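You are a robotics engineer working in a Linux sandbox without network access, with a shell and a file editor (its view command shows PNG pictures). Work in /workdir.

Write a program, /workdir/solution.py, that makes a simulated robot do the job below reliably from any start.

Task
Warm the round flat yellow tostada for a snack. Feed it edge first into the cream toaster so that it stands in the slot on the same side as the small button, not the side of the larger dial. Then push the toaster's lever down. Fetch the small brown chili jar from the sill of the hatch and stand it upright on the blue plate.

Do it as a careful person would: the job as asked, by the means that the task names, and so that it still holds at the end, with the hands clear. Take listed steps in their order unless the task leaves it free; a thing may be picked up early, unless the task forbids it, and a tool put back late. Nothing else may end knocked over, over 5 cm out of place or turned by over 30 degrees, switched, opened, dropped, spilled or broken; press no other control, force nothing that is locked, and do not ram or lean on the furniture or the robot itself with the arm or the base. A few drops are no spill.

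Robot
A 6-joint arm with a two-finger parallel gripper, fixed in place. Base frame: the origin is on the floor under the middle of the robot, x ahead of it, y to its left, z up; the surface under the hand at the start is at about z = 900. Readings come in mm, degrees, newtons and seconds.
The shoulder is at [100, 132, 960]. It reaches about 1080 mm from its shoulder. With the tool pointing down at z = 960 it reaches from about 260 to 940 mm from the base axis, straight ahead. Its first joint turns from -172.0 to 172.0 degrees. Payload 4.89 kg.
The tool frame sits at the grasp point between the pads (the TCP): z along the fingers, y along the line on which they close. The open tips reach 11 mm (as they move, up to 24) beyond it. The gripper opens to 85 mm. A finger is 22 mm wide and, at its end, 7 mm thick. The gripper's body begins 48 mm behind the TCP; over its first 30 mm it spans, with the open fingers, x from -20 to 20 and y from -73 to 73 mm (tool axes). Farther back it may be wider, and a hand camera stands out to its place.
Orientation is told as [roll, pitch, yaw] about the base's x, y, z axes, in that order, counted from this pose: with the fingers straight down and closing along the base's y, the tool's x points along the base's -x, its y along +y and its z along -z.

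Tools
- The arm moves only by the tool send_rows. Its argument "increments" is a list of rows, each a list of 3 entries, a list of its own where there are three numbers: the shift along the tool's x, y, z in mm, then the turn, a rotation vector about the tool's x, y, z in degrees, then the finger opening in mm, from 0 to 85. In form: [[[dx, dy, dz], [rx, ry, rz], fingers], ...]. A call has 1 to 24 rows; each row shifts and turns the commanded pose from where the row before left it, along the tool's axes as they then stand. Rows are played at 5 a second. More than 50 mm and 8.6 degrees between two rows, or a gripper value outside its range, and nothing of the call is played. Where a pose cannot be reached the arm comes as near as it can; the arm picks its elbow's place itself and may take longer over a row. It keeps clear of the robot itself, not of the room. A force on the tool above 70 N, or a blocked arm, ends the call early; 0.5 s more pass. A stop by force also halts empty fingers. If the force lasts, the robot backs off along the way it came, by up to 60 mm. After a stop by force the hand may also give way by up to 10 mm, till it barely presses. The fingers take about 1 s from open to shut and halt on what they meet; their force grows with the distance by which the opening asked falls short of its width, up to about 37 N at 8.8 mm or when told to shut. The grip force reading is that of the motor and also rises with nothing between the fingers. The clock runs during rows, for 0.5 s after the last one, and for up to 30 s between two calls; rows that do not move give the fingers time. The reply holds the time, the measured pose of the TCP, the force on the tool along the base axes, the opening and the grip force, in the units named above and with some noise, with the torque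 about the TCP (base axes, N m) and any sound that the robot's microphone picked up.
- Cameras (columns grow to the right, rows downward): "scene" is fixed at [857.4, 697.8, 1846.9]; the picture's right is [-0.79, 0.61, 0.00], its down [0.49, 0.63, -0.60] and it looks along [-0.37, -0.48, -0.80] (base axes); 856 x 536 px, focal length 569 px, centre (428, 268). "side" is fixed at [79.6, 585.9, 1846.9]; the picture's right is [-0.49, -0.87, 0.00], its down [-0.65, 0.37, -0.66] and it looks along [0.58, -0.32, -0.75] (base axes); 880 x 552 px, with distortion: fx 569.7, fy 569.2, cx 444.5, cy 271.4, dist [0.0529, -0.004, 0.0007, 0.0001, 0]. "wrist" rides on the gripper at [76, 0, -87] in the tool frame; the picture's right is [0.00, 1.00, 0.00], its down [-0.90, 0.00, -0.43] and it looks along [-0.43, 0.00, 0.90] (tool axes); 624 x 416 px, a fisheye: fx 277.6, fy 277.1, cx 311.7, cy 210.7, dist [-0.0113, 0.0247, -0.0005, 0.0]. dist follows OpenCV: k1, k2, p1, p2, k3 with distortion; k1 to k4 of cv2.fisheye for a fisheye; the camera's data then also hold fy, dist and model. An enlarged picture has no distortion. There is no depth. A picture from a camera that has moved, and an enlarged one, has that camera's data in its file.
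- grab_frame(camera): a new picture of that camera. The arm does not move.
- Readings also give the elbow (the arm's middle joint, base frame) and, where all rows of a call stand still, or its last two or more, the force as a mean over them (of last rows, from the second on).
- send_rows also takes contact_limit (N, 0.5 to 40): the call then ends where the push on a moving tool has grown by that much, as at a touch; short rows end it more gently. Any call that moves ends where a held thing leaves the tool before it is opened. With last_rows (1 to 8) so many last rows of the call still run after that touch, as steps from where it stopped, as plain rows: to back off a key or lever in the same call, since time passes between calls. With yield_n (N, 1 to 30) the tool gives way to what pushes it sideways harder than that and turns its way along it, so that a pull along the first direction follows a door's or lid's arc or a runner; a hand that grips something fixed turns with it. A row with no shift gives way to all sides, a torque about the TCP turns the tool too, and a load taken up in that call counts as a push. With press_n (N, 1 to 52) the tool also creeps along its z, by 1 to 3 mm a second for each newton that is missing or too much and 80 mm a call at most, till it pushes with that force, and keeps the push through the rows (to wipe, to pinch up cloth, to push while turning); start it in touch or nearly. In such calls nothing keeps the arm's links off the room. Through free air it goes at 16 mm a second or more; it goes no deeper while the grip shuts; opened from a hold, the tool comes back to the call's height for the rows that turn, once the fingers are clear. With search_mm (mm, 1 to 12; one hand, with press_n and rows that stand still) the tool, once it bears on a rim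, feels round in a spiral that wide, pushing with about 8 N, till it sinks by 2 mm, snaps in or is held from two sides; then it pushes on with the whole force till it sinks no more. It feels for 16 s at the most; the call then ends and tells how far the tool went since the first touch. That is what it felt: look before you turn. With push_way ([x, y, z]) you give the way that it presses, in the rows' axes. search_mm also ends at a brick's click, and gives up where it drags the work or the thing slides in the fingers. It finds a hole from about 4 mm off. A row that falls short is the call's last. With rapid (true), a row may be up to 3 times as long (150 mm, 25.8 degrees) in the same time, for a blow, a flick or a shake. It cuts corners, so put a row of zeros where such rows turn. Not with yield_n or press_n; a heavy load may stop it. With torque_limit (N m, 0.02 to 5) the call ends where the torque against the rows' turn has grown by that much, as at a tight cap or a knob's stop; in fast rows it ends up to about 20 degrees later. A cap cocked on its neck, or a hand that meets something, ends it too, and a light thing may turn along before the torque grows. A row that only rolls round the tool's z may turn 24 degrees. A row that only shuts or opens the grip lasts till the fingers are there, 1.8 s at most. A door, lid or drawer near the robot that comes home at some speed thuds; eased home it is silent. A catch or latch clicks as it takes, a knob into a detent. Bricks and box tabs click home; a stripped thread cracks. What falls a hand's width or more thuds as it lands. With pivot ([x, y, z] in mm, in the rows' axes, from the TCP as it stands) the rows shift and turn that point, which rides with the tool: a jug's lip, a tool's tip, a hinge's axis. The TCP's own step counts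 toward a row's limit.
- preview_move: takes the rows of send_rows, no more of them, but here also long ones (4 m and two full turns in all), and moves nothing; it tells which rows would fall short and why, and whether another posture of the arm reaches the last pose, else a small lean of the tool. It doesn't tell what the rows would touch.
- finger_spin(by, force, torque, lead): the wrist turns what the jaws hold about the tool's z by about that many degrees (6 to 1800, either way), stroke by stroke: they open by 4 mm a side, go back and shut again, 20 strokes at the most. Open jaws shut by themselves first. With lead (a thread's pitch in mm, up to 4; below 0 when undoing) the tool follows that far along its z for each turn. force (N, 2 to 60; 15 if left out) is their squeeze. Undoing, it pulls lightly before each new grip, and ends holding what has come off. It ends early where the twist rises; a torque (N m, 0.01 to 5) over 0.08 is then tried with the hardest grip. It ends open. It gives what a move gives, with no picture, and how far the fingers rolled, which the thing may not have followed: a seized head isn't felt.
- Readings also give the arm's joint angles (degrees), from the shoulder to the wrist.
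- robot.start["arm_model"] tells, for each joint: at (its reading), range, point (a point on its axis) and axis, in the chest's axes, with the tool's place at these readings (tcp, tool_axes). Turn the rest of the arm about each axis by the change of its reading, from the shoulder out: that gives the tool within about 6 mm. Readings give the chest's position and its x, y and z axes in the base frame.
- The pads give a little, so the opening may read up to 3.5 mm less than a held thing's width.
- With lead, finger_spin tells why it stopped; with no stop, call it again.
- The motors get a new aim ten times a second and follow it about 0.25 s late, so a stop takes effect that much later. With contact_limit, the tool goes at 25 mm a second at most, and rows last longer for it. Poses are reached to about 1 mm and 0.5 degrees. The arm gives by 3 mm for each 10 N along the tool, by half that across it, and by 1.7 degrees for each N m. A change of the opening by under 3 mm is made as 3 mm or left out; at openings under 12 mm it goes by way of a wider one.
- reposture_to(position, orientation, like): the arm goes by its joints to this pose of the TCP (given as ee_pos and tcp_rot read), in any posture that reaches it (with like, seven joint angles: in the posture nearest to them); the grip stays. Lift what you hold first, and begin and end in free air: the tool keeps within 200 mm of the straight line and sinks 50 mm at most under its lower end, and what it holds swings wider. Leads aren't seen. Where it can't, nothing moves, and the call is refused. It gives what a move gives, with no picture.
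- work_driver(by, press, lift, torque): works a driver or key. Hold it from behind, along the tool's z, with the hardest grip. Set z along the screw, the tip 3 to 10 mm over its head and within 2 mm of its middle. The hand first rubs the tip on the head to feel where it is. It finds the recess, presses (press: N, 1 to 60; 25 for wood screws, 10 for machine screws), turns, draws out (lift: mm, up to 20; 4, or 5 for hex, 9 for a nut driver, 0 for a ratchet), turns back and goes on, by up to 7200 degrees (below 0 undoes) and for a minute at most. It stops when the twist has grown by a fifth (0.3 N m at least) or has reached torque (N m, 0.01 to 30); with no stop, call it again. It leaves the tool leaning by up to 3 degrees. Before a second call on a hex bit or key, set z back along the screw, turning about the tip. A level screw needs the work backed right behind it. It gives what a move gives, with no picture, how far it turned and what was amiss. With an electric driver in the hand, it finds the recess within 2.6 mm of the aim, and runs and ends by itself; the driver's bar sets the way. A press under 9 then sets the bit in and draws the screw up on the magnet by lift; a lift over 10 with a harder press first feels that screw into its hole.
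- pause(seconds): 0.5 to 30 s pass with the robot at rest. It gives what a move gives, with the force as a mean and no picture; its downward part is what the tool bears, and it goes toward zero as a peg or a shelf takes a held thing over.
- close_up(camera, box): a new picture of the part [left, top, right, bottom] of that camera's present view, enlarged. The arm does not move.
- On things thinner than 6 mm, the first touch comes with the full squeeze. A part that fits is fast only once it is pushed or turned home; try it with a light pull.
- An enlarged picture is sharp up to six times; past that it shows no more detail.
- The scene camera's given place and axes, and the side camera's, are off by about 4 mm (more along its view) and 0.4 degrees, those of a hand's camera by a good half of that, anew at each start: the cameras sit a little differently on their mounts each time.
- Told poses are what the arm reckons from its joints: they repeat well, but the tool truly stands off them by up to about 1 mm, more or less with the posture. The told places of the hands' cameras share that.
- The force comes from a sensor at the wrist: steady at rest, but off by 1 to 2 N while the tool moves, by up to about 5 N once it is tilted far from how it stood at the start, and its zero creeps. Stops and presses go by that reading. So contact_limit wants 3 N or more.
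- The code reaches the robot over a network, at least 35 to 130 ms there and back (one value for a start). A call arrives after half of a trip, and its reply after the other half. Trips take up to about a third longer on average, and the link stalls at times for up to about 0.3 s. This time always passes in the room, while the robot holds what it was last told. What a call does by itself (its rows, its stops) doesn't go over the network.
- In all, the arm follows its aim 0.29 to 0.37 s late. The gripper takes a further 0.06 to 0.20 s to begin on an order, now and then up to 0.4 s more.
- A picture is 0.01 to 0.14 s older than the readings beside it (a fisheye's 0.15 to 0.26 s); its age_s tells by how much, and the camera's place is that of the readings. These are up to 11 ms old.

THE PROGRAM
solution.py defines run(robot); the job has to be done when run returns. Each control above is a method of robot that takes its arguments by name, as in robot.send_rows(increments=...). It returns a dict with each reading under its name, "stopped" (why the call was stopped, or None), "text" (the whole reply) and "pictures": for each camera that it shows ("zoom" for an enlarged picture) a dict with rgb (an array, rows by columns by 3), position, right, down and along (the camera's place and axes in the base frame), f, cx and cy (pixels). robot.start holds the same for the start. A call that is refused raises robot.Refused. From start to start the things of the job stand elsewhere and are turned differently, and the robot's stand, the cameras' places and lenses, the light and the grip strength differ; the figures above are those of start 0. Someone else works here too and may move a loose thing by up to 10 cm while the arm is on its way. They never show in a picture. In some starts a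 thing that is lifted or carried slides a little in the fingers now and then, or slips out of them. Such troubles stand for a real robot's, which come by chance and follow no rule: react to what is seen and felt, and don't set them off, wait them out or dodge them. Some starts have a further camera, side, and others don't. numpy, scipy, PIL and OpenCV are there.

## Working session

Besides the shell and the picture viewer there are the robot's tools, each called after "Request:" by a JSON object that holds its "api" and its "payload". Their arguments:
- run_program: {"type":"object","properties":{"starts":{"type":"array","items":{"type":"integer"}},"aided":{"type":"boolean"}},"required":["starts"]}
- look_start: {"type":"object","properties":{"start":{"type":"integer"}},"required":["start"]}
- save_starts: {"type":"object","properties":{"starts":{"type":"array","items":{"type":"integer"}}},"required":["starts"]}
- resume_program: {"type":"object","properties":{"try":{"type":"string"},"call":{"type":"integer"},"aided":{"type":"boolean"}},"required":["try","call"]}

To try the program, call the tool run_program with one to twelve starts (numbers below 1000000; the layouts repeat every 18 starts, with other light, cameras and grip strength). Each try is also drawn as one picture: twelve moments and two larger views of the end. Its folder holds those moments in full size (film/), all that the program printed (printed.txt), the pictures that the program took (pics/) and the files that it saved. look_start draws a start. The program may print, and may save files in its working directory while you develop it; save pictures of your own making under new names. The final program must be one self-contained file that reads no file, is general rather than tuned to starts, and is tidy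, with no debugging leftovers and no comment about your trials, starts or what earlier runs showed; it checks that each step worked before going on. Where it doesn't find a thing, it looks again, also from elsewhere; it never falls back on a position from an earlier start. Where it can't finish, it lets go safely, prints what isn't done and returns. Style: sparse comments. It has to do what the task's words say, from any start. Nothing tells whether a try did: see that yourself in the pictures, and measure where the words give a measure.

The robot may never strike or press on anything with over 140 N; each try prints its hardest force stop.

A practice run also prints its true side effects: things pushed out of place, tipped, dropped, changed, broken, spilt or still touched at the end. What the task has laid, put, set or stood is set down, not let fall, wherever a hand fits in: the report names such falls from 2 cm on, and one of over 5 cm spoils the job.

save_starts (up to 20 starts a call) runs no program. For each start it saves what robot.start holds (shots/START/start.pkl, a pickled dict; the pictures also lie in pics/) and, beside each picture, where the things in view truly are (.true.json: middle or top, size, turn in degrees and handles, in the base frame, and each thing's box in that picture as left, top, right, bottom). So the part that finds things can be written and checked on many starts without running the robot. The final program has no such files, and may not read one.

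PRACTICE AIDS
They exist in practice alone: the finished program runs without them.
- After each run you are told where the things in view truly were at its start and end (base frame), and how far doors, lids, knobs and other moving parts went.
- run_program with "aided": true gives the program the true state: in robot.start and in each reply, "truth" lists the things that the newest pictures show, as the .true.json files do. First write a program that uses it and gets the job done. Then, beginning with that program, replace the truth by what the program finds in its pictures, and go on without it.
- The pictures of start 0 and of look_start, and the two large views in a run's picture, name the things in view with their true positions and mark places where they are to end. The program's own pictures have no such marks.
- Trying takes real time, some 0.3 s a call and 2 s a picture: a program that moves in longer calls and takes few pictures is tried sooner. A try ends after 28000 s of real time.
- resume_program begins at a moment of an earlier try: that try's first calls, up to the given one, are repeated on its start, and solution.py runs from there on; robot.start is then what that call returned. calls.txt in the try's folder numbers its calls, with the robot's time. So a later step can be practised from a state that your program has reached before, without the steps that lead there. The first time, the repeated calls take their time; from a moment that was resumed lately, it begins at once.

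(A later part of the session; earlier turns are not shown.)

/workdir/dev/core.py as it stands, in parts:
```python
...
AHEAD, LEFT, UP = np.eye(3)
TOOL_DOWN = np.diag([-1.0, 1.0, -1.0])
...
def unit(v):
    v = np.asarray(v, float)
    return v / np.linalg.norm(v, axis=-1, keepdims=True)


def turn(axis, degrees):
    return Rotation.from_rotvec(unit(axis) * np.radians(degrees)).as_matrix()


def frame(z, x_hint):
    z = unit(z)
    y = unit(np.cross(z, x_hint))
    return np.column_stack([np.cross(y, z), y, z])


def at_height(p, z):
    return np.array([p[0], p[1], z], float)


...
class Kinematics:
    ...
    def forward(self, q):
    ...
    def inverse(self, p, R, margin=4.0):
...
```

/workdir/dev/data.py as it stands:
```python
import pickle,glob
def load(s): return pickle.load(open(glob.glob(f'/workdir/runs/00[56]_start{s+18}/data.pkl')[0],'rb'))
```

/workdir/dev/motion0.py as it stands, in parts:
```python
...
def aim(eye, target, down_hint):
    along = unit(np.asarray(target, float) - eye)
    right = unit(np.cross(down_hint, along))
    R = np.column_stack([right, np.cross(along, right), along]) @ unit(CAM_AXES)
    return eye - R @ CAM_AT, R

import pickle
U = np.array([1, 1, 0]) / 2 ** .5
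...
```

```bash
cd /workdir; cat > dev/motion.py <<'E'


class Arm:
    def __init__(self, robot):
        self.robot = robot
        self.kin = Kinematics(robot.start)
        self.opening = 85.0
        self.note(robot.start)

    def note(self, reply):
        self.reply = reply
        self.p = np.array(reply["ee_pos"], float)
        self.R = Rotation.from_euler("xyz", reply["tcp_rot"], degrees=True).as_matrix() @ TOOL_DOWN
        self.q = np.array(reply["joint angles"], float)[self.kin.real]
        self.force = np.array(reply["force"], float)
        self.gap = float(reply["finger_gap"])
        return reply

    def play(self, poses, **options):
        p, R, rows = self.p, self.R, []
        for p1, R1 in poses:
            spin = Rotation.from_matrix(R.T @ R1).as_rotvec(degrees=True)
            rows.append([(R.T @ (p1 - p)).tolist(), spin.tolist(), self.opening])
            p, R = p1, R1
        return not self.note(self.robot.send_rows(increments=rows, **options))["stopped"]

    def follow(self, path, pace=42.0, **options):
        """Runs along path(0..1) with gentle ends, at up to pace mm a row. False if stopped."""
        shares = np.linspace(0, 1, 41)
        poses = [path(t) for t in shares]
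        steps = [max(np.linalg.norm(b[0] - a[0]), 5.5 * angle_between(a[1], b[1]), 1e-3)
                 for a, b in zip(poses, poses[1:])]
        length = np.cumsum([0] + steps)
        parts = int(length[-1] / pace / 21) + 1
        count = int(length[-1] / pace / parts) + 3
        speeds = np.minimum(np.minimum(np.arange(1, count + 1), np.arange(count, 0, -1)), 3)
        for part in range(parts):
            marks = (part + np.cumsum(speeds) / speeds.sum()) / parts * length[-1]
            if not self.play([path(t) for t in np.interp(marks, length, shares)], **options):
                return False
        return True

    def line(self, p, R=None, pace=42.0, **options):
        p0, R0 = self.p, self.R
        spin = Rotation.from_matrix((R0 if R is None else R) @ R0.T).as_rotvec()
        return self.follow(lambda t: (p0 + (p - p0) * t, Rotation.from_rotvec(spin * t).as_matrix() @ R0),
                           pace, **options)

    def swing(self, q, pace=42.0, **options):
        q0 = self.q
        return self.follow(lambda t: self.kin.forward(q0 + (q - q0) * t)[:2], pace, **options)

    def settle(self, p, R):
        for _ in range(3):
            if np.linalg.norm(p - self.p) < 0.7 and angle_between(R, self.R) < 0.4:
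                break
            self.line(p, R, pace=10)

    def rest(self, rows=2):
        self.play([(self.p, self.R)] * rows)

    def fingers(self, opening):
        self.opening = float(opening)
        self.rest(1)
E
python - <<'E'
import re
s=open('/workdir/dev/core.py').read()
s=s.replace('''def at_height(p, z):''','''def angle_between(A, B):
    return np.degrees(np.arccos(np.clip((np.trace(A.T @ B) - 1) / 2, -1, 1)))


def at_height(p, z):''')
open('/workdir/dev/core.py','w').write(s)
E
cat > dev/reach.py <<'E'


def fingertip(opening):
    return np.interp(opening, [0, 30, 44, 58, 72, 85], [23.5, 23.3, 22, 19.5, 16, 11])


def rod(a, b, radius):
    count = int(np.linalg.norm(np.subtract(a, b)) / radius * 1.3) + 2
    return np.column_stack([np.linspace(a, b, count), np.full(count, radius)])


@functools.cache
def hand_balls(opening):
    """The hand as balls (x, y, z, radius) in the tool frame."""
    tip, half = fingertip(opening), opening / 2
    rods = [rod((0, 0, -70), (0, 0, -90), 22), rod((0, 0, -120), (0, 0, -275), 40),
            rod((40, 0, -120), (81, 0, -100), 22), [[-42, 0, -102, 26]]]
    for s in (1, -1):
        rods += [rod((x, s * (half + 3.7), tip - 3.7), (x, s * (half + 3.7), tip - 12), 4.2) for x in (-7.5, 7.5)]
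        rods += [rod((x, s * (half + 7), tip - 13), (x, s * (half + 8), tip - 40), 7.5) for x in (-4.5, 4.5)]
        rods += [rod((x, s * (half + 26), tip - 50), (x, s * 63, -82), 7.5) for x in (-7, 7)]
        rods.append(rod((0, s * (half + 8), tip - 50), (0, s * 26, -80), 19))
    return np.vstack(rods)


def arm_balls(kin, q, opening):
    p, R, joints = kin.forward(q)
    hand = hand_balls(opening)
    wrist = joints[4] - joints[3]
    elbow = joints[2] - unit(wrist) * ((joints[2] - joints[3]) @ unit(wrist))
    return np.vstack([np.column_stack([p + hand[:, :3] @ R.T, hand[:, 3]]), rod(elbow, joints[3], 48),
                      rod(joints[3], joints[4], 52), rod(joints[4], joints[5], 50)])


def raised(q, degrees):
    return q - [0, degrees, 0, 0, 0, 0]


def plan_grasp(kin, distance, cap):
    """Searches the lean, roll, depth and opening that pinch the jar's cap with the most room to spare."""
    outward = unit(at_height(cap - kin.base, 0))
    jar = rod(cap - 20 * UP, cap - (JAR_HEIGHT - 20) * UP, JAR_RADIUS)

    def grasp(x):
        lean, bearing, roll, depth, opening = x
        heading = turn(UP, bearing) @ outward
        z = np.sin(np.radians(lean)) * heading - np.cos(np.radians(lean)) * UP
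        R = turn(z, roll) @ frame(z, heading + 0.1 * UP)
        return cap - 9 * UP - depth * z, R, 2 * round(opening / 2)

    def room(q, opening):
        balls = np.vstack([arm_balls(kin, q, opening), jar])
        shoulder = turn(UP, q[0] - kin.zero[0]) @ LEFT
        turns = Rotation.from_rotvec(np.outer([0, -1.5, -3.5, -6, -9, -12], shoulder), degrees=True).as_matrix()
        spare = distance(kin.base + (balls[:, :3] - kin.base) @ turns.swapaxes(1, 2)) - balls[:, 3]
        spare[:2, -len(jar):] = np.inf
        return spare.min()

    def cost(x):
        p, R, opening = grasp(x)
        q = kin.inverse(p, R)
        if q is None or q[2] < STRAIGHTEST or abs(np.sin(np.radians(q[4]))) < 0.35:
            return 500 - x[0]
        skew = abs(np.degrees(np.arcsin(R[2, 1])))
        tight = np.logaddexp(0, (16 - room(q, opening)) / 4) * 4 + np.logaddexp(0, (5 + JAR_RADIUS - opening / 2) / 2) * 3
        return tight + 0.3 * skew + 0.01 * skew ** 2 + 0.02 * x[3] ** 2 + 0.3 * max(20 - q[2], 0) + 0.03 * x[0]

    bounds = np.array([(0, 70), (-90, 90), (-90, 270), (0, 14), (52, 72)])
    samples = np.random.default_rng(0).uniform(*bounds.T, (4000, 5))
    samples[:, 2] = np.where(np.arange(4000) % 2, samples[:, 2], samples[:, 2] / 6 - 15 + 180 * (np.arange(4000) % 4 > 0))
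    best = optimize.differential_evolution(cost, bounds, init=sorted(samples, key=cost)[:60], maxiter=70, seed=0, polish=False)
    p, R, opening = grasp(best.x)
    q = kin.inverse(p, R)
    return None if q is None else (q, opening, room(q, opening), best.x)
E
cat > dev/truesdf.py <<'E'

U = np.array([1, 1, 0]) / 2 ** .5
V = np.array([-1, 1, 0]) / 2 ** .5
def W(u, v, z): return U * u + V * v + UP * z
def true_sdf(b, t):
    b=np.array(b);t=np.array(t)
    k=b+[-104,146,0]
    def cyl(P,c,r,top):
        a=np.linalg.norm(P[...,:2]-c[:2],axis=-1)-r; z=P[...,2]-top
        return np.hypot(np.maximum(a,0),np.maximum(z,0))+np.minimum(np.maximum(a,z),0)
    def f(P):
        d=np.stack([abs((P-k)@U)-45,abs((P-k)@V)-67.5,P[...,2]-1315],-1)
        box=np.linalg.norm(np.maximum(d,0),axis=-1)+np.minimum(d.max(-1),0)
        return np.min([cyl(P,b,30,1190),cyl(P,b,16,1220),cyl(P,t,45,1110),box,P[...,2]-1070+0*box],0)
    return f
E
cat > /tmp/a.py <<'E'
import sys,time,functools; sys.path.insert(0,'/workdir/dev')
from data import load
JAR_HEIGHT,JAR_RADIUS,STRAIGHTEST=75,23,7
exec(''.join(open(f'/workdir/dev/{n}.py').read() for n in ('core','reach','truesdf')))
for s in range(18):
    D=load(s);T=D['T'];K=Kinematics(D['start']); t=time.time()
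    q,o,c,x=plan_grasp(K,true_sdf(T['vinegar bottle']['centre'],T['yellow tin']['centre']),at_height(T['chili jar']['centre'],1145))
    print(s,q.round(),o,round(c,1),x.round(),'skew',np.degrees(np.arcsin(K.forward(q)[1][2,1])).round(),round(time.time()-t,1))
E
python /tmp/a.py
```

```text
0 [43. 49. 20. 70. 90.  4.] 72 29.4 [  1. -13. 180.   0.  71.] skew 0.0 3.8
1 [ 35.  52.  20.  88.  81. -29.] 72 26.1 [ 18.  19. 180.   0.  71.] skew 0.0 2.7
2 [ 34.  52.  20.  75.  62. -84.] 72 13.2 [ 28.  67. 180.   2.  72.] skew -0.0 2.8
3 [35. 62. 20. 88. 21. 97.] 72 21.3 [69. 65.  0.  4. 72.] skew -0.0 2.2
4 [ 37.  51.  20.  83.  87. -13.] 70 18.2 [ 12.   3. 180.   1.  69.] skew 0.0 2.8
5 [ 34.  56.  20. 103.  61. -36.] 72 15.3 [ 38.  36. 189.   6.  71.] skew 6.0 2.1
6 [ 33.  52.  20.  86.  74. -49.] 72 18.3 [ 21.  38. 180.   1.  71.] skew -0.0 2.7
7 [ 50.  55.  19. 102.  82. -49.] 70 1.7 [ 28.   8. 147.   4.  70.] skew -15.0 1.6
8 [ 31.  44.  30.  73.  90. -23.] 72 43.8 [  0.   1. 168.   0.  71.] skew -0.0 3.6
9 [ 37.  60.  10.  91.  63. -62.] 72 6.0 [ 34.  39. 167.  14.  72.] skew -7.0 2.3
10 [ 40.  55.  20. 100.  72. 146.] 72 38.0 [30. 25. -0.  0. 71.] skew -0.0 2.4
11 [ 36.  58.  19. 111.  70.  -9.] 66 6.3 [ 39.  21. 199.   0.  65.] skew 12.0 1.8
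12 [ 36.  58.  18. 107.  71.  -9.] 68 0.4 [ 36.  21. 199.   2.  67.] skew 11.0 1.8
13 [ 33.  62.  14. 110.  53. -26.] 72 4.9 [ 48.  37. 197.   6.  72.] skew 13.0 2.0
14 [ 42.  18.  82. 127.  83. -13.] 72 22.6 [ 29.   1. 180.   0.  71.] skew -0.0 2.9
15 [47. 39. 42. 93. 87. 91.] 72 17.1 [ 12.   2. -77.   3.  72.] skew 12.0 3.0
16 [ 47.  61.  17. 119. 108.  16.] 70 -2.5 [ 44. -29. 176.   8.  70.] skew -3.0 1.4
17 [ 33.  53.  20.  81.  62. 107.] 70 26.8 [29. 59. -0.  1. 71.] skew 0.0 2.3
```

```bash
cd /workdir; python - <<'E'
s=open('/workdir/dev/reach.py').read()
i=s.index('def plan_grasp')
s=s[:i]+'''def plan_grasp(kin, distance, cap):
    """Searches the lean, roll, depth and opening that pinch the jar's cap with the most room to spare."""
    outward = unit(at_height(cap - kin.base, 0))
    jar = rod(cap - 20 * UP, cap - (JAR_HEIGHT - 20) * UP, JAR_RADIUS)

    def grasp(x):
        lean, bearing, roll, sink, depth, opening = x
        heading = turn(UP, bearing) @ outward
        z = np.sin(np.radians(lean)) * heading - np.cos(np.radians(lean)) * UP
        return cap - sink * UP - depth * z, turn(z, roll) @ frame(z, heading + 0.1 * UP), 2 * round(opening / 2)

    def room(q, opening):
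        balls = np.vstack([arm_balls(kin, q, opening), jar])
        shoulder = turn(UP, q[0] - kin.zero[0]) @ LEFT
        turns = Rotation.from_rotvec(np.outer([0, -1.5, -3.5, -6, -9, -12], shoulder), degrees=True).as_matrix()
        spare = distance(kin.base + (balls[:, :3] - kin.base) @ turns.swapaxes(1, 2)) - balls[:, 3]
        spare[:2, -len(jar):] = np.inf
        return spare.min()

    def cost(x):
        p, R, opening = grasp(x)
        q = kin.inverse(p, R)
        if q is None or q[2] < STRAIGHTEST or abs(np.sin(np.radians(q[4]))) < 0.35:
            return 500 - x[0]
        skew = abs(np.degrees(np.arcsin(R[2, 1])))
        bite = x[3] + min(9 / max(abs(R[2, 0]), 0.1), (19.5 - x[4]) / max(-R[2, 2], 0.1))
        tight = 4 * np.logaddexp(0, (14 - room(q, opening)) / 4) + 2 * np.logaddexp(0, (4 + JAR_RADIUS - opening / 2) / 2)
        return (tight + 0.15 * skew + 0.005 * skew ** 2 + 0.012 * (30 - bite) ** 2 + 3 * max(11 - bite, 0)
                + 0.01 * x[4] ** 2 + 0.2 * max(20 - q[2], 0) + 0.02 * x[0])

    found = []
    for bearings, roll in itertools.product([(-90, 0), (0, 90)], [0, 180]):
        bounds = [(0, 75), bearings, (roll - 90, roll + 90), (0, 10), (0, 13), (52, 68)]
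        found.append(optimize.differential_evolution(cost, bounds, popsize=8, maxiter=60, seed=0, polish=False))
    best = min(found, key=lambda f: f.fun)
    p, R, opening = grasp(best.x)
    q = kin.inverse(p, R)
    return None if q is None else (q, opening, room(q, opening), np.r_[best.x, [f.fun for f in found]])
'''
open('/workdir/dev/reach.py','w').write(s)
E
sed -i 's/import sys,time,functools/import sys,time,functools,itertools/' /tmp/a.py; python /tmp/a.py
```

```text
0 [43. 49. 21. 71. 90.  4.] 68 29.4 [  1. -14. 180.  10.   0.  67.   0.   0.   0.   0.] skew -0.0 6.2
1 [ 35.  52.  20.  88.  82. 153.] 68 27.0 [18. 18. -0. 10.  0. 68.  2.  3.  1.  1.] skew 0.0 5.8
2 [ 38.  51.  20.  79.  75. -80.] 68 14.4 [ 17.  51. 163.  10.   0.  68.   7.   6.   4.   4.] skew -5.0 5.5
3 [ 39.  58.  20.  96.  44. 115.] 68 19.1 [48. 54. -0. 10.  7. 68.  7. 10.  3.  3.] skew 0.0 4.2
4 [ 37.  51.  20.  83.  87. -13.] 66 18.6 [ 12.   4. 180.   8.   0.  67.   2.   2.   2.   1.] skew 0.0 5.4
5 [ 34.  57.  20. 102.  60. 146.] 68 17.1 [39. 38. 12.  9.  7. 67. 10. 10.  5.  5.] skew -8.0 3.8
6 [ 33.  52.  20.  86.  74. -49.] 68 18.5 [ 21.  38. 180.   7.   0.  67.   2.   2.   2.   2.] skew 0.0 5.6
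7 [ 49.  55.  20. 102.  81. -48.] 68 3.8 [ 29.   9. 149.   0.   2.  67.  26.  20.  22.  16.] skew -14.0 3.4
8 [ 31.  44.  30.  74.  90. -48.] 68 43.8 [  0.  28. 169.  10.   0.  67.   0.   0.   0.   0.] skew 0.0 6.9
9 [ 40.  58.  12.  97.  74. -72.] 68 12.1 [ 30.  20. 137.   0.   4.  68.  22.  26.  14.  13.] skew -20.0 3.8
10 [ 41.  55.  20. 101.  75. 152.] 68 32.5 [29. 19. -0. 10.  0. 67.  1.  2.  1.  1.] skew 0.0 4.8
11 [ 34.  59.  18. 109.  61.  -5.] 64 11.9 [ 42.  32. 213.  10.   0.  64.  24.  23.  12.  11.] skew 22.0 3.6
12 [ 33.  60.  14. 102.  58.  -4.] 64 9.5 [ 41.  38. 222.   8.   2.  63.  31.  30.  17.  15.] skew 26.0 3.0
13 [ 33.  64.   9. 106.  53. -27.] 66 7.2 [ 47.  38. 196.   6.   8.  67.  20.  20.  18.  15.] skew 12.0 3.1
14 [ 43.  18.  82. 128.  86.  -8.] 68 22.6 [ 29.  -3. 180.  10.   0.  67.   2.   1.   2.   1.] skew -0.0 5.0
15 [47. 38. 43. 94. 88. 91.] 68 16.9 [ 13.   1. -78.   8.   1.  68.   5.   5.   5.   5.] skew 12.0 5.3
16 [ 34.  63.  12. 107.  53. -25.] 66 4.3 [ 47.  38. 199.   6.   7.  66.  20.  19.  19.  17.] skew 14.0 3.6
17 [ 34.  53.  20.  81.  63. 108.] 68 27.5 [28. 58. -0. 10.  1. 67.  1.  1.  1.  1.] skew 0.0 4.9
```

```bash
cd /workdir; python - <<'E'
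s=open('/workdir/dev/reach.py').read()
s=s.replace('''        tight = 4 * np.logaddexp(0, (14 - room(q, opening)) / 4) + 2 * np.logaddexp(0, (4 + JAR_RADIUS - opening / 2) / 2)
''','''        hand = hand_balls(opening)
        pads = hand[hand[:, 3] < 8]
        offset = p + pads[:, :3] @ R.T - cap
        play = (np.maximum(np.linalg.norm(offset[:, :2], axis=1) - JAR_RADIUS, offset[:, 2]) - pads[:, 3]).min()
        tight = 4 * np.logaddexp(0, (14 - room(q, opening)) / 4) + 3 * np.logaddexp(0, (4 - play) / 1.5)
''').replace("(52, 68)]","(52, 72)]")
open('/workdir/dev/reach.py','w').write(s)
E
cat > dev/head.py <<'E'
import functools
import itertools
JAR_HEIGHT,JAR_RADIUS,STRAIGHTEST=75,23,7
E
cat > dev/x6.py <<'E'

def tr(arm, name):
    for t in arm.reply.get("truth", []):
        if t["name"] == name: return t
def say(tag, arm, p=None):
    r = arm.reply; j = tr(arm, "chili jar"); b = tr(arm, "vinegar bottle")
    print(tag, r["time_s"], r["stopped"], "err", None if p is None else (arm.p - p).round(1), "F", r["force"], "gap", r["finger_gap"], r["gripper_force"], arm.q[2], j and (j["centre"], j["tilt"]), b and (b["centre"], b["tilt"]))

def run(robot):
    arm = Arm(robot); kin = arm.kin
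    T = {t["name"]: t for t in robot.start["truth"]}
    jar = np.array(T["chili jar"]["centre"]); out = unit(at_height(jar - kin.base, 0))
    arm.swing(kin.inverse(*aim(at_height(kin.base + 640 * out, 1540), at_height(kin.base + 800 * out, 1100), turn(UP, -32) @ -out)))
    T.update({t["name"]: t for t in robot.grab_frame(camera="wrist")["truth"]})
    cap = at_height(T["chili jar"]["centre"], 1145)
    q, opening, room, x = plan_grasp(kin, true_sdf(T['vinegar bottle']['centre'], T['yellow tin']['centre']), cap)
    p, R, _ = kin.forward(q)
    print(q.round(), opening, room, x.round(), np.degrees(np.arcsin(R[2, 1])))
    arm.opening = float(opening)
    arm.swing(raised(q, 25)); arm.swing(raised(q, 12)); say("hi", arm, kin.forward(raised(q, 12))[0])
    arm.swing(raised(q, 4)); say("lo", arm, kin.forward(raised(q, 4))[0]); robot.grab_frame(camera="wrist")
    arm.swing(q, pace=8, contact_limit=6); say("at", arm, p)
    arm.settle(p, R); say("at", arm, p); robot.grab_frame(camera="wrist")
    arm.fingers(0); say("shut", arm, p); robot.grab_frame(camera="wrist")
    arm.swing(raised(q, 2), pace=10); say("lift", arm)
    arm.swing(raised(q, 12), pace=25); say("lift", arm); robot.grab_frame(camera="wrist")
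    a = unit(R.T @ UP * [1, 0, 1]); foot = R.T @ (cap - 8 * UP - p) * [1, 0, 1] - 67 * a
    plate = at_height(T["lunch plate"]["centre"], 908)
    level = frame(UP, AHEAD) @ frame(a, LEFT).T
    best = None
    for yaw in range(0, 360, 10):
        Rp = turn(UP, yaw) @ level
        qs = [kin.inverse(plate + h * UP - Rp @ foot, Rp) for h in (0, 350)]
        if qs[0] is None or qs[1] is None: continue
        c = np.abs((qs[1] - arm.q)[[0, 4, 5]]).sum() + 2 * abs(qs[0][4] - 90)
        if best is None or c < best[0]: best = (c, Rp, qs)
    _, Rp, qs = best; print(qs[0].round())
    arm.swing(raised(q, 17), pace=25)
    arm.swing(qs[1], pace=30); say("over", arm); robot.grab_frame(camera="wrist")
    arm.line(plate + 15 * UP - Rp @ foot, Rp, pace=30); say("near", arm); robot.grab_frame(camera="wrist")
    arm.line(plate - 10 * UP - Rp @ foot, Rp, pace=2, contact_limit=3); say("touch", arm, plate - Rp @ foot)
    arm.fingers(66); say("open", arm)
    arm.line(arm.p + 100 * UP); robot.grab_frame(camera="wrist"); say("up", arm)
E
python - <<'E'
s=open('/workdir/dev/motion0.py').read()
i=s.index('CAM_AT'); j=s.index('import pickle')
open('/workdir/dev/aim.py','w').write('\n\n'+s[i:j])
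E
cat dev/{head,core,motion,aim,reach,truesdf,x6}.py > solution.py; python /tmp/a.py | sed -n '8p;10p;12,14p;17p'
```

```text
7 [ 49.  55.  20. 103.  80. -47.] 72 3.1 [ 30.  10. 151.   0.   1.  71.  27.  21.  22.  16.] skew -14.0 3.4
9 [ 37.  61.   8.  91.  64. 114.] 72 8.6 [ 34.  36. -20.   0.   6.  72.  23.  27.  14.  14.] skew 11.0 4.0
11 [ 35.  59.  16. 107.  65.  -6.] 72 10.6 [ 39.  27. 208.   7.   5.  72.  24.  23.  13.  12.] skew 17.0 3.7
12 [ 34.  59.  16. 104.  65.  -6.] 72 6.7 [ 38.  29. 210.   2.   6.  72.  27.  30.  17.  16.] skew 18.0 4.3
13 [ 33.  64.   9. 106.  53. -27.] 72 6.9 [ 48.  38. 196.   7.   8.  72.  20.  20.  18.  15.] skew 12.0 3.3
16 [ 34.  63.  12. 107.  54. -25.] 72 3.8 [ 47.  37. 198.   7.   7.  71.  20.  19.  19.  18.] skew 13.0 3.6
```

Request:
{"api": "run_program", "payload": {"starts": [7,12,16], "aided": true}}

```text
start 7: the program crashed; ended at 8 s after 3 calls; force stops 0; side effects: none; picture: runs/008_start7/film.png
truly, at the start (base frame, mm): dry tostada middle [622.0, -16.0, 902.0], turned -32.0 degrees; toaster lever middle [849.0, 100.0, 1026.0], slid to -0.0 (shut 0.0, open 76.0); chili jar middle [530.0, 817.0, 1107.0], turned 129.0 degrees; lunch plate middle [599.0, 286.0, 912.0], turned -25.0 degrees
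truly, at the end (base frame, mm): dry tostada middle [622.0, -16.0, 902.0], turned -32.0 degrees; left toaster slot top [851.0, 141.0, 1020.0], turned 45.0 degrees; toaster lever middle [849.0, 100.0, 1026.0], slid to -0.0 (shut 0.0, open 76.0); chili jar middle [530.0, 817.0, 1107.0], turned 129.0 degrees; lunch plate middle [599.0, 286.0, 912.0], turned -25.0 degrees; vinegar bottle middle [555.0, 746.0, 1145.0], turned -45.0 degrees; black wooden block middle [451.0, 893.0, 1197.0], turned 135.0 degrees
truly, parts that move: toaster lever slides from 0 (shut) to 76 (open) mm: -0 at the start, -0 to -0 on the way, -0 at the end
Traceback (most recent call last):
  File "solution.py", line 335, in run
    q, opening, room, x = plan_grasp(kin, true_sdf(T['vinegar bottle']['centre'], T['yellow tin']['centre']), cap)
                                                                                  ~^^^^^^^^^^^^^^
KeyError: 'yellow tin'

start 12: the program ran to its end; ended at 48 s after 23 calls; force stops 0; side effects: none; picture: runs/008_start12/film.png
truly, at the start (base frame, mm): dry tostada middle [677.0, -183.0, 902.0], turned 43.0 degrees; toaster lever middle [885.0, 64.0, 1026.0], slid to -0.0 (shut 0.0, open 76.0); chili jar middle [699.0, 728.0, 1107.0], turned 46.0 degrees; lunch plate middle [663.0, 216.0, 912.0], turned -103.0 degrees
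truly, at the end (base frame, mm): dry tostada middle [677.0, -183.0, 902.0], turned 43.0 degrees; toaster lever middle [885.0, 64.0, 1026.0], slid to -0.0 (shut 0.0, open 76.0); chili jar middle [669.0, 198.0, 942.0], turned 5.0 degrees; lunch plate middle [663.0, 216.0, 912.0], turned -103.0 degrees; toaster cancel button middle [789.0, 11.0, 938.0], slid to -0.0 (shut 0.0, open 2.0); toaster middle [907.0, 86.0, 995.0], turned -45.0 degrees; plastic cup middle [909.0, 392.0, 1140.0], turned 135.0 degrees; toaster browning dial middle [828.0, -34.0, 938.0], turned to 100.0 degrees (shut 0.0, open 250.0); small steel pot middle [1004.0, 382.0, 1103.0], turned 135.0 degrees; art brush middle [1013.0, 309.0, 1208.0], turned 134.0 degrees; art brush middle [1027.0, 252.0, 1208.0], turned 135.0 degrees; brush pot middle [1054.0, 290.0, 1130.0], turned 135.0 degrees; yellow tin middle [735.0, 636.0, 1090.0], turned 135.0 degrees; art brush middle [1061.0, 335.0, 1208.0], turned 137.0 degrees; art brush middle [1080.0, 252.0, 1208.0], turned 136.0 degrees
truly, parts that move: toaster lever slides from 0 (shut) to 76 (open) mm: -0 at the start, -0 to -0 on the way, -0 at the end; toaster browning dial turns from 0 (shut) to 250 (open) degrees: 100 at the start, 100 to 100 on the way, 100 at the end; toaster cancel button slides from 0 (shut) to 2 (open) mm: -0 at the start, -0 to -0 on the way, -0 at the end
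[ 34.  59.  15. 103.  64.  -6.] 72 7.290947168239679 [ 38.  30. 212.   3.   6.  71.  31.  30.  17.  16.] 19.418998720903097
hi 19.1 None err [-0.2  0.1 -0.4] F [-1.0, -1.3, -1.7] gap 72.3 0.0 15.4 ([699.0, 728.0, 1107.0], 0) ([623.0, 678.0, 1145.0], 0)
lo 21.0 None err [-0.7 -0.7  0.8] F [-1.3, -1.1, -1.6] gap 72.3 0.1 15.6 ([699.0, 728.0, 1107.0], 0) ([623.0, 678.0, 1145.0], 0)
at 24.8 None err [ 0.3 -0.4 -0.1] F [-0.8, -0.9, -1.8] gap 72.3 0.1 13.6 ([699.0, 728.0, 1107.0], 0) ([623.0, 678.0, 1145.0], 0)
at 24.8 None err [ 0.3 -0.4 -0.1] F [-0.8, -0.9, -1.8] gap 72.3 0.1 13.6 ([699.0, 728.0, 1107.0], 0) ([623.0, 678.0, 1145.0], 0)
shut 27.0 None err [-0.  -0.9  1.5] F [-1.0, -0.4, 0.7] gap 48.3 26.6 14.6 ([697.0, 730.0, 1108.0], 2) ([623.0, 678.0, 1145.0], 0)
lift 29.1 None err None F [-1.2, -0.8, -2.1] gap 47.7 23.7 11.8 ([692.0, 729.0, 1137.0], 4) ([623.0, 678.0, 1145.0], 0)
lift 31.6 None err None F [-1.5, -0.1, -3.2] gap 47.7 24.1 17.0 ([654.0, 704.0, 1296.0], 12) ([623.0, 678.0, 1145.0], 0)
[  7.  13. 115. 162.  88.  -3.]
over 38.2 None err None F [-0.2, 0.5, -0.6] gap 47.7 24.5 72.7 ([664.0, 208.0, 1293.0], 15) None
near 41.9 None err None F [-0.8, 0.5, -0.2] gap 47.7 23.8 114.0 ([666.0, 210.0, 959.0], 15) None
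touch 44.8 stopped in row 11: the force on the tool changed by as much as was asked; the commanded pose now lies on the row's line, as far along as the tool got err [0.2 0.6 1.8] F [-0.8, 0.2, 0.5] gap 47.7 23.7 115.5 ([667.0, 209.0, 946.0], 15) None
open 46.1 None err None F [-0.5, 0.2, 0.0] gap 66.9 0.3 115.0 ([667.0, 204.0, 944.0], 7) None
up 47.8 None err None F [-0.3, 0.2, -0.2] gap 66.3 0.1 107.0 ([669.0, 198.0, 942.0], 0) None

start 16: the program crashed; ended at 8 s after 3 calls; force stops 0; side effects: none; picture: runs/008_start16/film.png
truly, at the start (base frame, mm): dry tostada middle [715.0, -131.0, 902.0], turned 140.0 degrees; toaster lever middle [885.0, 64.0, 1026.0], slid to -0.0 (shut 0.0, open 76.0); chili jar middle [692.0, 760.0, 1107.0], turned -107.0 degrees; lunch plate middle [637.0, 262.0, 912.0], turned -50.0 degrees
truly, at the end (base frame, mm): dry tostada middle [715.0, -131.0, 902.0], turned 140.0 degrees; left toaster slot top [887.0, 106.0, 1020.0], turned 45.0 degrees; toaster lever middle [885.0, 64.0, 1026.0], slid to -0.0 (shut 0.0, open 76.0); chili jar middle [692.0, 760.0, 1107.0], turned -107.0 degrees; lunch plate middle [637.0, 262.0, 912.0], turned -50.0 degrees; vinegar bottle middle [626.0, 675.0, 1145.0], turned -45.0 degrees; black wooden block middle [521.0, 822.0, 1197.0], turned 135.0 degrees
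truly, parts that move: toaster lever slides from 0 (shut) to 76 (open) mm: -0 at the start, -0 to -0 on the way, -0 at the end
Traceback (most recent call last):
  File "solution.py", line 335, in run
    q, opening, room, x = plan_grasp(kin, true_sdf(T['vinegar bottle']['centre'], T['yellow tin']['centre']), cap)
                                                                                  ~^^^^^^^^^^^^^^
KeyError: 'yellow tin'
```

```bash
cd /workdir; sed -i "s/T\['yellow tin'\]\['centre'\]/T.get('yellow tin',{'centre':[0,0,0]})['centre']/" dev/x6.py; sed -i 's/a = unit(R.T @ UP \* \[1, 0, 1\]); foot = .*/a = R.T @ UP; foot = R.T @ (cap - 75 * UP - p)/' dev/x6.py; cat dev/{head,core,motion,aim,reach,truesdf,x6}.py > solution.py
```

```text
(no output)
```

Request:
{"api": "run_program", "payload": {"starts": [7,16,9,1], "aided": true}}

```text
start 7: the program ran to its end; ended at 49 s after 23 calls; force stops 0; side effects: chili jar o1 tipped; picture: runs/009_start7/film.png
truly, at the start (base frame, mm): dry tostada middle [622.0, -16.0, 902.0], turned -32.0 degrees; toaster lever middle [849.0, 100.0, 1026.0], slid to -0.0 (shut 0.0, open 76.0); chili jar middle [530.0, 817.0, 1107.0], turned 129.0 degrees; lunch plate middle [599.0, 286.0, 912.0], turned -25.0 degrees
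truly, at the end (base frame, mm): dry tostada middle [622.0, -16.0, 902.0], turned -32.0 degrees; left toaster slot top [851.0, 141.0, 1020.0], turned 45.0 degrees; toaster lever middle [849.0, 100.0, 1026.0], slid to -0.0 (shut 0.0, open 76.0); chili jar middle [566.0, 822.0, 1093.0], turned 101.0 degrees; lunch plate middle [599.0, 286.0, 912.0], turned -25.0 degrees; plastic cup middle [873.0, 428.0, 1140.0], turned 135.0 degrees; toaster cancel button middle [753.0, 46.0, 938.0], slid to -0.0 (shut 0.0, open 2.0); toaster middle [871.0, 122.0, 995.0], turned -45.0 degrees; toaster browning dial middle [793.0, 1.0, 938.0], turned to 100.0 degrees (shut 0.0, open 250.0); top baking drawer middle [549.0, 153.0, 715.0], slid to 0.0 (shut 0.0, open 400.0); small steel pot middle [969.0, 417.0, 1103.0], turned 135.0 degrees; yellow tin middle [700.0, 672.0, 1090.0], turned 135.0 degrees; art brush middle [977.0, 344.0, 1208.0], turned 134.0 degrees; art brush middle [992.0, 287.0, 1208.0], turned 135.0 degrees; brush pot middle [1018.0, 325.0, 1130.0], turned 135.0 degrees
truly, parts that move: toaster lever slides from 0 (shut) to 76 (open) mm: -0 at the start, -0 to -0 on the way, -0 at the end; toaster cancel button slides from 0 (shut) to 2 (open) mm: -0 at the start, -0 to -0 on the way, -0 at the end; top baking drawer slides from 0 (shut) to 400 (open) mm: 0 at the start, 0 to 0 on the way, 0 at the end; toaster browning dial turns from 0 (shut) to 250 (open) degrees: 100 at the start, 100 to 100 on the way, 100 at the end
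[ 49.  55.  20. 103.  80. -48.] 72 3.5549538650941557 [ 29.   9. 149.   2.   3.  71.  27.  21.  22.  16.] -14.63167768949604
hi 18.9 None err [0.3 1.2 0.7] F [1.2, 0.9, 0.7] gap 72.3 0.0 19.8 ([530.0, 817.0, 1107.0], 0) ([555.0, 746.0, 1145.0], 0)
lo 20.9 None err [-0.2 -0.1 -0.9] F [1.1, 0.7, 0.4] gap 72.3 0.1 21.1 ([530.0, 817.0, 1107.0], 0) ([555.0, 746.0, 1145.0], 0)
at 24.5 None err [-0.4 -0.1  0.4] F [0.8, 0.6, 0.5] gap 72.3 0.1 19.7 ([530.0, 817.0, 1107.0], 0) ([555.0, 746.0, 1145.0], 0)
at 24.5 None err [-0.4 -0.1  0.4] F [0.8, 0.6, 0.5] gap 72.3 0.1 19.7 ([530.0, 817.0, 1107.0], 0) ([555.0, 746.0, 1145.0], 0)
shut 26.8 None err [-0.5 -0.2  0.7] F [0.8, 0.5, 0.7] gap 48.0 28.3 19.8 ([531.0, 818.0, 1108.0], 0) ([555.0, 746.0, 1145.0], 0)
lift 28.9 stopped in row 6: the held thing left the tool; the commanded pose is now the measured one err None F [0.9, 0.7, 0.1] gap 15.3 0.9 19.3 ([531.0, 815.0, 1111.0], 23) ([555.0, 746.0, 1145.0], 0)
lift 31.5 None err None F [1.1, 1.2, 0.2] gap 0.0 22.9 19.8 ([566.0, 822.0, 1093.0], 89) ([555.0, 746.0, 1145.0], 0)
[ 13.   9. 117. 156.  86. -39.]
over 38.0 None err None F [0.0, 0.6, -0.3] gap 0.0 22.4 72.8 ([566.0, 822.0, 1093.0], 89) None
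near 41.7 None err None F [0.2, 0.9, 0.3] gap 0.0 22.6 116.1 ([566.0, 822.0, 1093.0], 89) None
touch 45.5 None err [ -0.3  -0.3 -10.5] F [0.0, 0.7, 0.1] gap 0.0 22.8 117.7 ([566.0, 822.0, 1093.0], 89) None
open 47.4 None err None F [0.2, 0.7, 0.0] gap 66.0 0.1 117.7 ([566.0, 822.0, 1093.0], 89) None
up 49.2 None err None F [0.3, 0.5, 0.0] gap 66.0 0.1 109.2 ([566.0, 822.0, 1093.0], 89) None

start 16: the program ran to its end; ended at 54 s after 26 calls; force stops 0; side effects: chili jar o1 was dropped, not set down; chili jar was let fall 9 cm into its place; picture: runs/009_start16/film.png
truly, at the start (base frame, mm): dry tostada middle [715.0, -131.0, 902.0], turned 140.0 degrees; toaster lever middle [885.0, 64.0, 1026.0], slid to -0.0 (shut 0.0, open 76.0); chili jar middle [692.0, 760.0, 1107.0], turned -107.0 degrees; lunch plate middle [637.0, 262.0, 912.0], turned -50.0 degrees
truly, at the end (base frame, mm): dry tostada middle [715.0, -131.0, 902.0], turned 140.0 degrees; toaster lever middle [885.0, 64.0, 1026.0], slid to -0.0 (shut 0.0, open 76.0); chili jar middle [672.0, 738.0, 1107.0], turned -112.0 degrees; lunch plate middle [637.0, 262.0, 912.0], turned -50.0 degrees; plastic cup middle [909.0, 392.0, 1140.0], turned 135.0 degrees; toaster cancel button middle [789.0, 11.0, 938.0], slid to -0.0 (shut 0.0, open 2.0); toaster middle [907.0, 86.0, 995.0], turned -45.0 degrees; toaster browning dial middle [828.0, -34.0, 938.0], turned to 100.0 degrees (shut 0.0, open 250.0); top baking drawer middle [584.0, 117.0, 715.0], slid to 0.0 (shut 0.0, open 400.0); yellow tin middle [735.0, 636.0, 1090.0], turned 135.0 degrees; small steel pot middle [1004.0, 382.0, 1103.0], turned 135.0 degrees; art brush middle [1013.0, 309.0, 1208.0], turned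 134.0 degrees; vinegar bottle middle [626.0, 675.0, 1145.0], turned -45.0 degrees; art brush middle [1027.0, 252.0, 1208.0], turned 135.0 degrees; brush pot middle [1054.0, 290.0, 1130.0], turned 135.0 degrees
truly, parts that move: toaster lever slides from 0 (shut) to 76 (open) mm: -0 at the start, -0 to -0 on the way, -0 at the end; toaster cancel button slides from 0 (shut) to 2 (open) mm: -0 at the start, -0 to -0 on the way, -0 at the end; top baking drawer slides from 0 (shut) to 400 (open) mm: 0 at the start, 0 to 0 on the way, 0 at the end; toaster browning dial turns from 0 (shut) to 250 (open) degrees: 100 at the start, 100 to 100 on the way, 100 at the end
[ 34.  64.   9. 105.  54. -26.] 72 4.464443743329177 [ 47.  38. 198.   6.   6.  71.  20.  19.  19.  18.] 13.031320344799127
hi 19.4 None err [-0.2 -0.5  0.5] F [3.5, 0.0, 3.1] gap 72.3 0.0 10.4 ([692.0, 760.0, 1107.0], 0) ([626.0, 675.0, 1145.0], 0)
lo 21.4 None err [ 0.2  0.5 -0.7] F [2.8, 0.8, 3.0] gap 72.3 0.2 8.9 ([692.0, 760.0, 1107.0], 0) ([626.0, 675.0, 1145.0], 0)
at 25.1 None err [ 0.1 -1.1  0.4] F [3.3, 1.4, 2.9] gap 72.3 0.1 11.2 ([692.0, 760.0, 1107.0], 0) ([626.0, 675.0, 1145.0], 0)
at 29.1 None err [-0.3  0.4  0.5] F [3.3, 0.7, 2.1] gap 72.3 0.1 10.6 ([692.0, 760.0, 1107.0], 0) ([626.0, 675.0, 1145.0], 0)
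shut 31.3 None err [-0.4  0.2  1.9] F [3.3, 1.3, 6.3] gap 47.2 39.3 10.2 ([690.0, 761.0, 1108.0], 1) ([626.0, 675.0, 1145.0], 0)
lift 33.4 None err None F [3.0, 1.4, 1.3] gap 47.2 38.8 6.6 ([686.0, 757.0, 1137.0], 1) ([626.0, 675.0, 1145.0], 0)
lift 35.5 stopped in row 8: the held thing left the tool; the commanded pose is now the measured one err None F [3.1, 0.3, 2.0] gap 6.4 1.0 10.1 ([672.0, 738.0, 1108.0], 0) ([626.0, 675.0, 1145.0], 0)
[ 12.  15. 124. 185.  90.  18.]
over 42.1 None err None F [0.4, -1.7, 0.1] gap 0.0 32.5 86.8 ([672.0, 738.0, 1107.0], 0) None
near 45.9 None err None F [-0.2, -1.9, -0.2] gap 0.0 32.2 122.9 ([672.0, 738.0, 1107.0], 0) ([626.0, 675.0, 1145.0], 0)
touch 49.7 None err [-0.9 -0.5 -9.4] F [-0.3, -1.6, 0.0] gap 0.0 32.6 124.1 ([672.0, 738.0, 1107.0], 0) ([626.0, 675.0, 1145.0], 0)
open 51.7 None err None F [-0.4, -1.6, 0.0] gap 65.9 0.1 124.1 ([672.0, 738.0, 1107.0], 0) ([626.0, 675.0, 1145.0], 0)
up 53.4 None err None F [-0.6, -1.3, -0.5] gap 65.9 0.0 117.7 ([672.0, 738.0, 1107.0], 0) ([626.0, 675.0, 1145.0], 0)

start 9: the program ran to its end; ended at 50 s after 23 calls; force stops 0; side effects: chili jar o1 tipped; picture: runs/009_start9/film.png
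truly, at the start (base frame, mm): dry tostada middle [660.0, -115.0, 902.0], turned -69.0 degrees; left toaster slot top [851.0, 71.0, 1020.0], turned 45.0 degrees; toaster lever middle [849.0, 29.0, 1026.0], slid to -0.0 (shut 0.0, open 76.0); chili jar middle [641.0, 747.0, 1107.0], turned 30.0 degrees; lunch plate middle [630.0, 156.0, 912.0], turned 139.0 degrees
truly, at the end (base frame, mm): dry tostada middle [660.0, -115.0, 902.0], turned -69.0 degrees; left toaster slot top [851.0, 71.0, 1020.0], turned 45.0 degrees; toaster lever middle [849.0, 29.0, 1026.0], slid to -0.0 (shut 0.0, open 76.0); chili jar middle [587.0, 702.0, 1093.0], turned 29.0 degrees; lunch plate middle [630.0, 156.0, 912.0], turned 139.0 degrees; toaster middle [871.0, 51.0, 995.0], turned -45.0 degrees; plastic cup middle [873.0, 357.0, 1140.0], turned 135.0 degrees; small steel pot middle [969.0, 346.0, 1103.0], turned 135.0 degrees; art brush middle [992.0, 217.0, 1208.0], turned 135.0 degrees; art brush middle [977.0, 274.0, 1208.0], turned 134.0 degrees; brush pot middle [1018.0, 255.0, 1130.0], turned 135.0 degrees
truly, parts that move: toaster lever slides from 0 (shut) to 76 (open) mm: -0 at the start, -0 to -0 on the way, -0 at the end; toaster cancel button slides from 0 (shut) to 2 (open) mm: -0 at the start, -0 to -0 on the way, -0 at the end
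[ 32.  60.  14.  90.  41. -55.] 72 9.08801617261112 [ 50.  56. 194.   3.  12.  72.  23.  27.  15.  14.] 10.433454907512994
hi 19.1 None err [ 0.3 -0.3  0.1] F [-0.2, 0.1, 2.9] gap 72.5 0.1 16.0 ([641.0, 747.0, 1107.0], 0) ([602.0, 629.0, 1145.0], 0)
lo 21.0 None err [-0.6 -0.3  0.2] F [-0.3, 0.1, 3.1] gap 72.5 0.0 13.0 ([641.0, 747.0, 1107.0], 0) ([602.0, 629.0, 1145.0], 0)
at 24.7 None err [ 0.  -0.1 -0.1] F [-0.2, 0.6, 3.6] gap 72.5 0.1 14.2 ([641.0, 747.0, 1107.0], 0) ([602.0, 629.0, 1145.0], 0)
at 24.7 None err [ 0.  -0.1 -0.1] F [-0.2, 0.6, 3.6] gap 72.5 0.1 14.2 ([641.0, 747.0, 1107.0], 0) ([602.0, 629.0, 1145.0], 0)
shut 27.0 None err [ 0.1 -0.2  0. ] F [0.0, 0.7, 3.2] gap 47.3 30.5 14.2 ([640.0, 747.0, 1108.0], 0) ([602.0, 629.0, 1145.0], 0)
lift 29.1 None err None F [0.5, -0.2, 1.6] gap 47.3 30.5 12.9 ([635.0, 744.0, 1138.0], 2) ([602.0, 629.0, 1145.0], 0)
lift 31.7 None err None F [0.1, 0.0, 1.3] gap 46.8 29.4 13.9 ([596.0, 720.0, 1289.0], 10) ([602.0, 629.0, 1145.0], 0)
[-18.   9. 124. 148.  41. -56.]
over 38.8 None err None F [-0.9, -1.8, 1.8] gap 0.0 24.9 82.0 ([587.0, 702.0, 1093.0], 89) None
near 42.5 None err None F [-0.3, -1.9, 2.0] gap 0.0 25.2 122.9 ([587.0, 702.0, 1093.0], 89) None
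touch 46.4 None err [  0.5   0.3 -10.3] F [-0.7, -1.6, 1.5] gap 0.0 25.1 124.4 ([587.0, 702.0, 1093.0], 89) None
open 48.4 None err None F [-0.8, -1.9, 2.2] gap 65.5 0.0 124.6 ([587.0, 702.0, 1093.0], 89) None
up 50.1 None err None F [-0.6, -1.7, 1.3] gap 65.5 0.1 116.9 ([587.0, 702.0, 1093.0], 89) None

start 1: the program ran to its end; ended at 59 s after 26 calls; force stops 0; side effects: none; picture: runs/009_start1/film.png
truly, at the start (base frame, mm): dry tostada middle [450.0, -71.0, 902.0], turned -134.0 degrees; left toaster slot top [851.0, 0.0, 1020.0], turned 45.0 degrees; toaster lever middle [849.0, -42.0, 1026.0], slid to -0.0 (shut 0.0, open 76.0); chili jar middle [677.0, 636.0, 1107.0], turned -28.0 degrees; lunch plate middle [622.0, 103.0, 912.0], turned 54.0 degrees
truly, at the end (base frame, mm): dry tostada middle [450.0, -71.0, 902.0], turned -134.0 degrees; left toaster slot top [851.0, 0.0, 1020.0], turned 45.0 degrees; toaster lever middle [849.0, -42.0, 1026.0], slid to -0.0 (shut 0.0, open 76.0); chili jar middle [620.0, 103.0, 942.0], turned -74.0 degrees; lunch plate middle [622.0, 103.0, 912.0], turned 54.0 degrees; toaster middle [871.0, -20.0, 995.0], turned -45.0 degrees; plastic cup middle [873.0, 286.0, 1140.0], turned 135.0 degrees; small steel pot middle [969.0, 276.0, 1103.0], turned 135.0 degrees; art brush middle [977.0, 203.0, 1208.0], turned 134.0 degrees; art brush middle [992.0, 146.0, 1208.0], turned 135.0 degrees; brush pot middle [1018.0, 184.0, 1130.0], turned 135.0 degrees; yellow tin middle [700.0, 530.0, 1090.0], turned 135.0 degrees
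truly, parts that move: toaster lever slides from 0 (shut) to 76 (open) mm: -0 at the start, -0 to -0 on the way, -0 at the end
[ 35.  52.  20.  88.  82. 153.] 72 27.044207536540718 [18. 18.  0.  9.  0. 71.  2.  3.  1.  1.] -0.011632134163781912
hi 26.7 None err [ 0.2 -0.9 -0.2] F [-1.2, -3.9, -0.4] gap 72.6 0.1 20.8 ([677.0, 636.0, 1107.0], 0) ([573.0, 587.0, 1145.0], 0)
lo 28.4 None err [ 0.7 -0.1  0.1] F [-1.2, -2.9, 0.9] gap 72.6 0.1 19.5 ([677.0, 636.0, 1107.0], 0) ([573.0, 587.0, 1145.0], 0)
at 32.0 None err [-0.7  0.3 -0.6] F [-0.8, -2.5, -0.1] gap 72.6 0.1 20.6 ([677.0, 636.0, 1107.0], 0) ([573.0, 587.0, 1145.0], 0)
at 34.8 None err [-0.   0.6 -0.2] F [-0.8, -2.6, 0.0] gap 72.6 0.1 20.0 ([677.0, 636.0, 1107.0], 0) ([573.0, 587.0, 1145.0], 0)
shut 37.1 None err [-0.   0.5 -0. ] F [-0.9, -3.3, -0.2] gap 45.2 25.0 20.0 ([676.0, 636.0, 1108.0], 0) ([573.0, 587.0, 1145.0], 0)
lift 39.2 None err None F [-0.5, -2.7, -1.3] gap 45.2 24.9 19.1 ([672.0, 633.0, 1138.0], 2) ([573.0, 587.0, 1145.0], 0)
lift 41.8 None err None F [-1.0, -3.6, -1.6] gap 45.2 24.9 20.3 ([635.0, 606.0, 1285.0], 12) ([573.0, 587.0, 1145.0], 0)
[ -7.   7. 115. 137.  82. 154.]
over 48.5 None err None F [-0.3, -2.3, -1.5] gap 45.2 24.5 66.1 ([620.0, 102.0, 1297.0], 1) None
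near 52.1 None err None F [0.0, -3.1, -1.7] gap 45.2 24.9 113.2 ([620.0, 105.0, 961.0], 0) None
touch 55.4 stopped in row 13: the force on the tool changed by as much as was asked; the commanded pose now lies on the row's line, as far along as the tool got err [-0.5  0.2 -3. ] F [-0.2, -2.0, -0.2] gap 45.2 24.2 114.9 ([620.0, 103.0, 943.0], 0) None
open 56.8 None err None F [-0.2, -2.0, -0.4] gap 66.1 0.0 114.9 ([620.0, 103.0, 942.0], 0) None
up 58.6 None err None F [-1.1, -1.7, -1.0] gap 66.1 0.3 105.2 ([620.0, 103.0, 942.0], 0) None
```

```bash
cd /workdir; python - <<'E'
s=open('/workdir/dev/x6.py').read()
i=s.index('def say'); j=s.index('def run')
s=s[:i]+'''def say(tag, arm, p=None):
    r = arm.reply; j = tr(arm, "chili jar")
    if j and tag not in ("hi", "lo", "at", "open", "up"):
        print(tag, "" if not r["stopped"] else r["stopped"][:30], (arm.R.T @ (j["centre"] - arm.p)).round().astype(int), j["tilt"], r["finger_gap"], end=" | ")

'''+s[j:]
s=s.replace('''say("lift", arm)
''','''say("lift", arm)
    robot.pause(seconds=4); arm.rest(); say("w", arm)
''',1)
s=s.replace('print(q.round(), opening, room, x.round(), np','print(round(room), x[:5].round(), np').replace('; print(qs[0].round())','').replace("arm.line(arm.p + 100 * UP); robot.grab_frame(camera=\"wrist\");","arm.line(arm.p + 100 * UP);")
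open('/workdir/dev/x6.py','w').write(s)
E
cat dev/{head,core,motion,aim,reach,truesdf,x6}.py > solution.py
```

```text
(no output)
```

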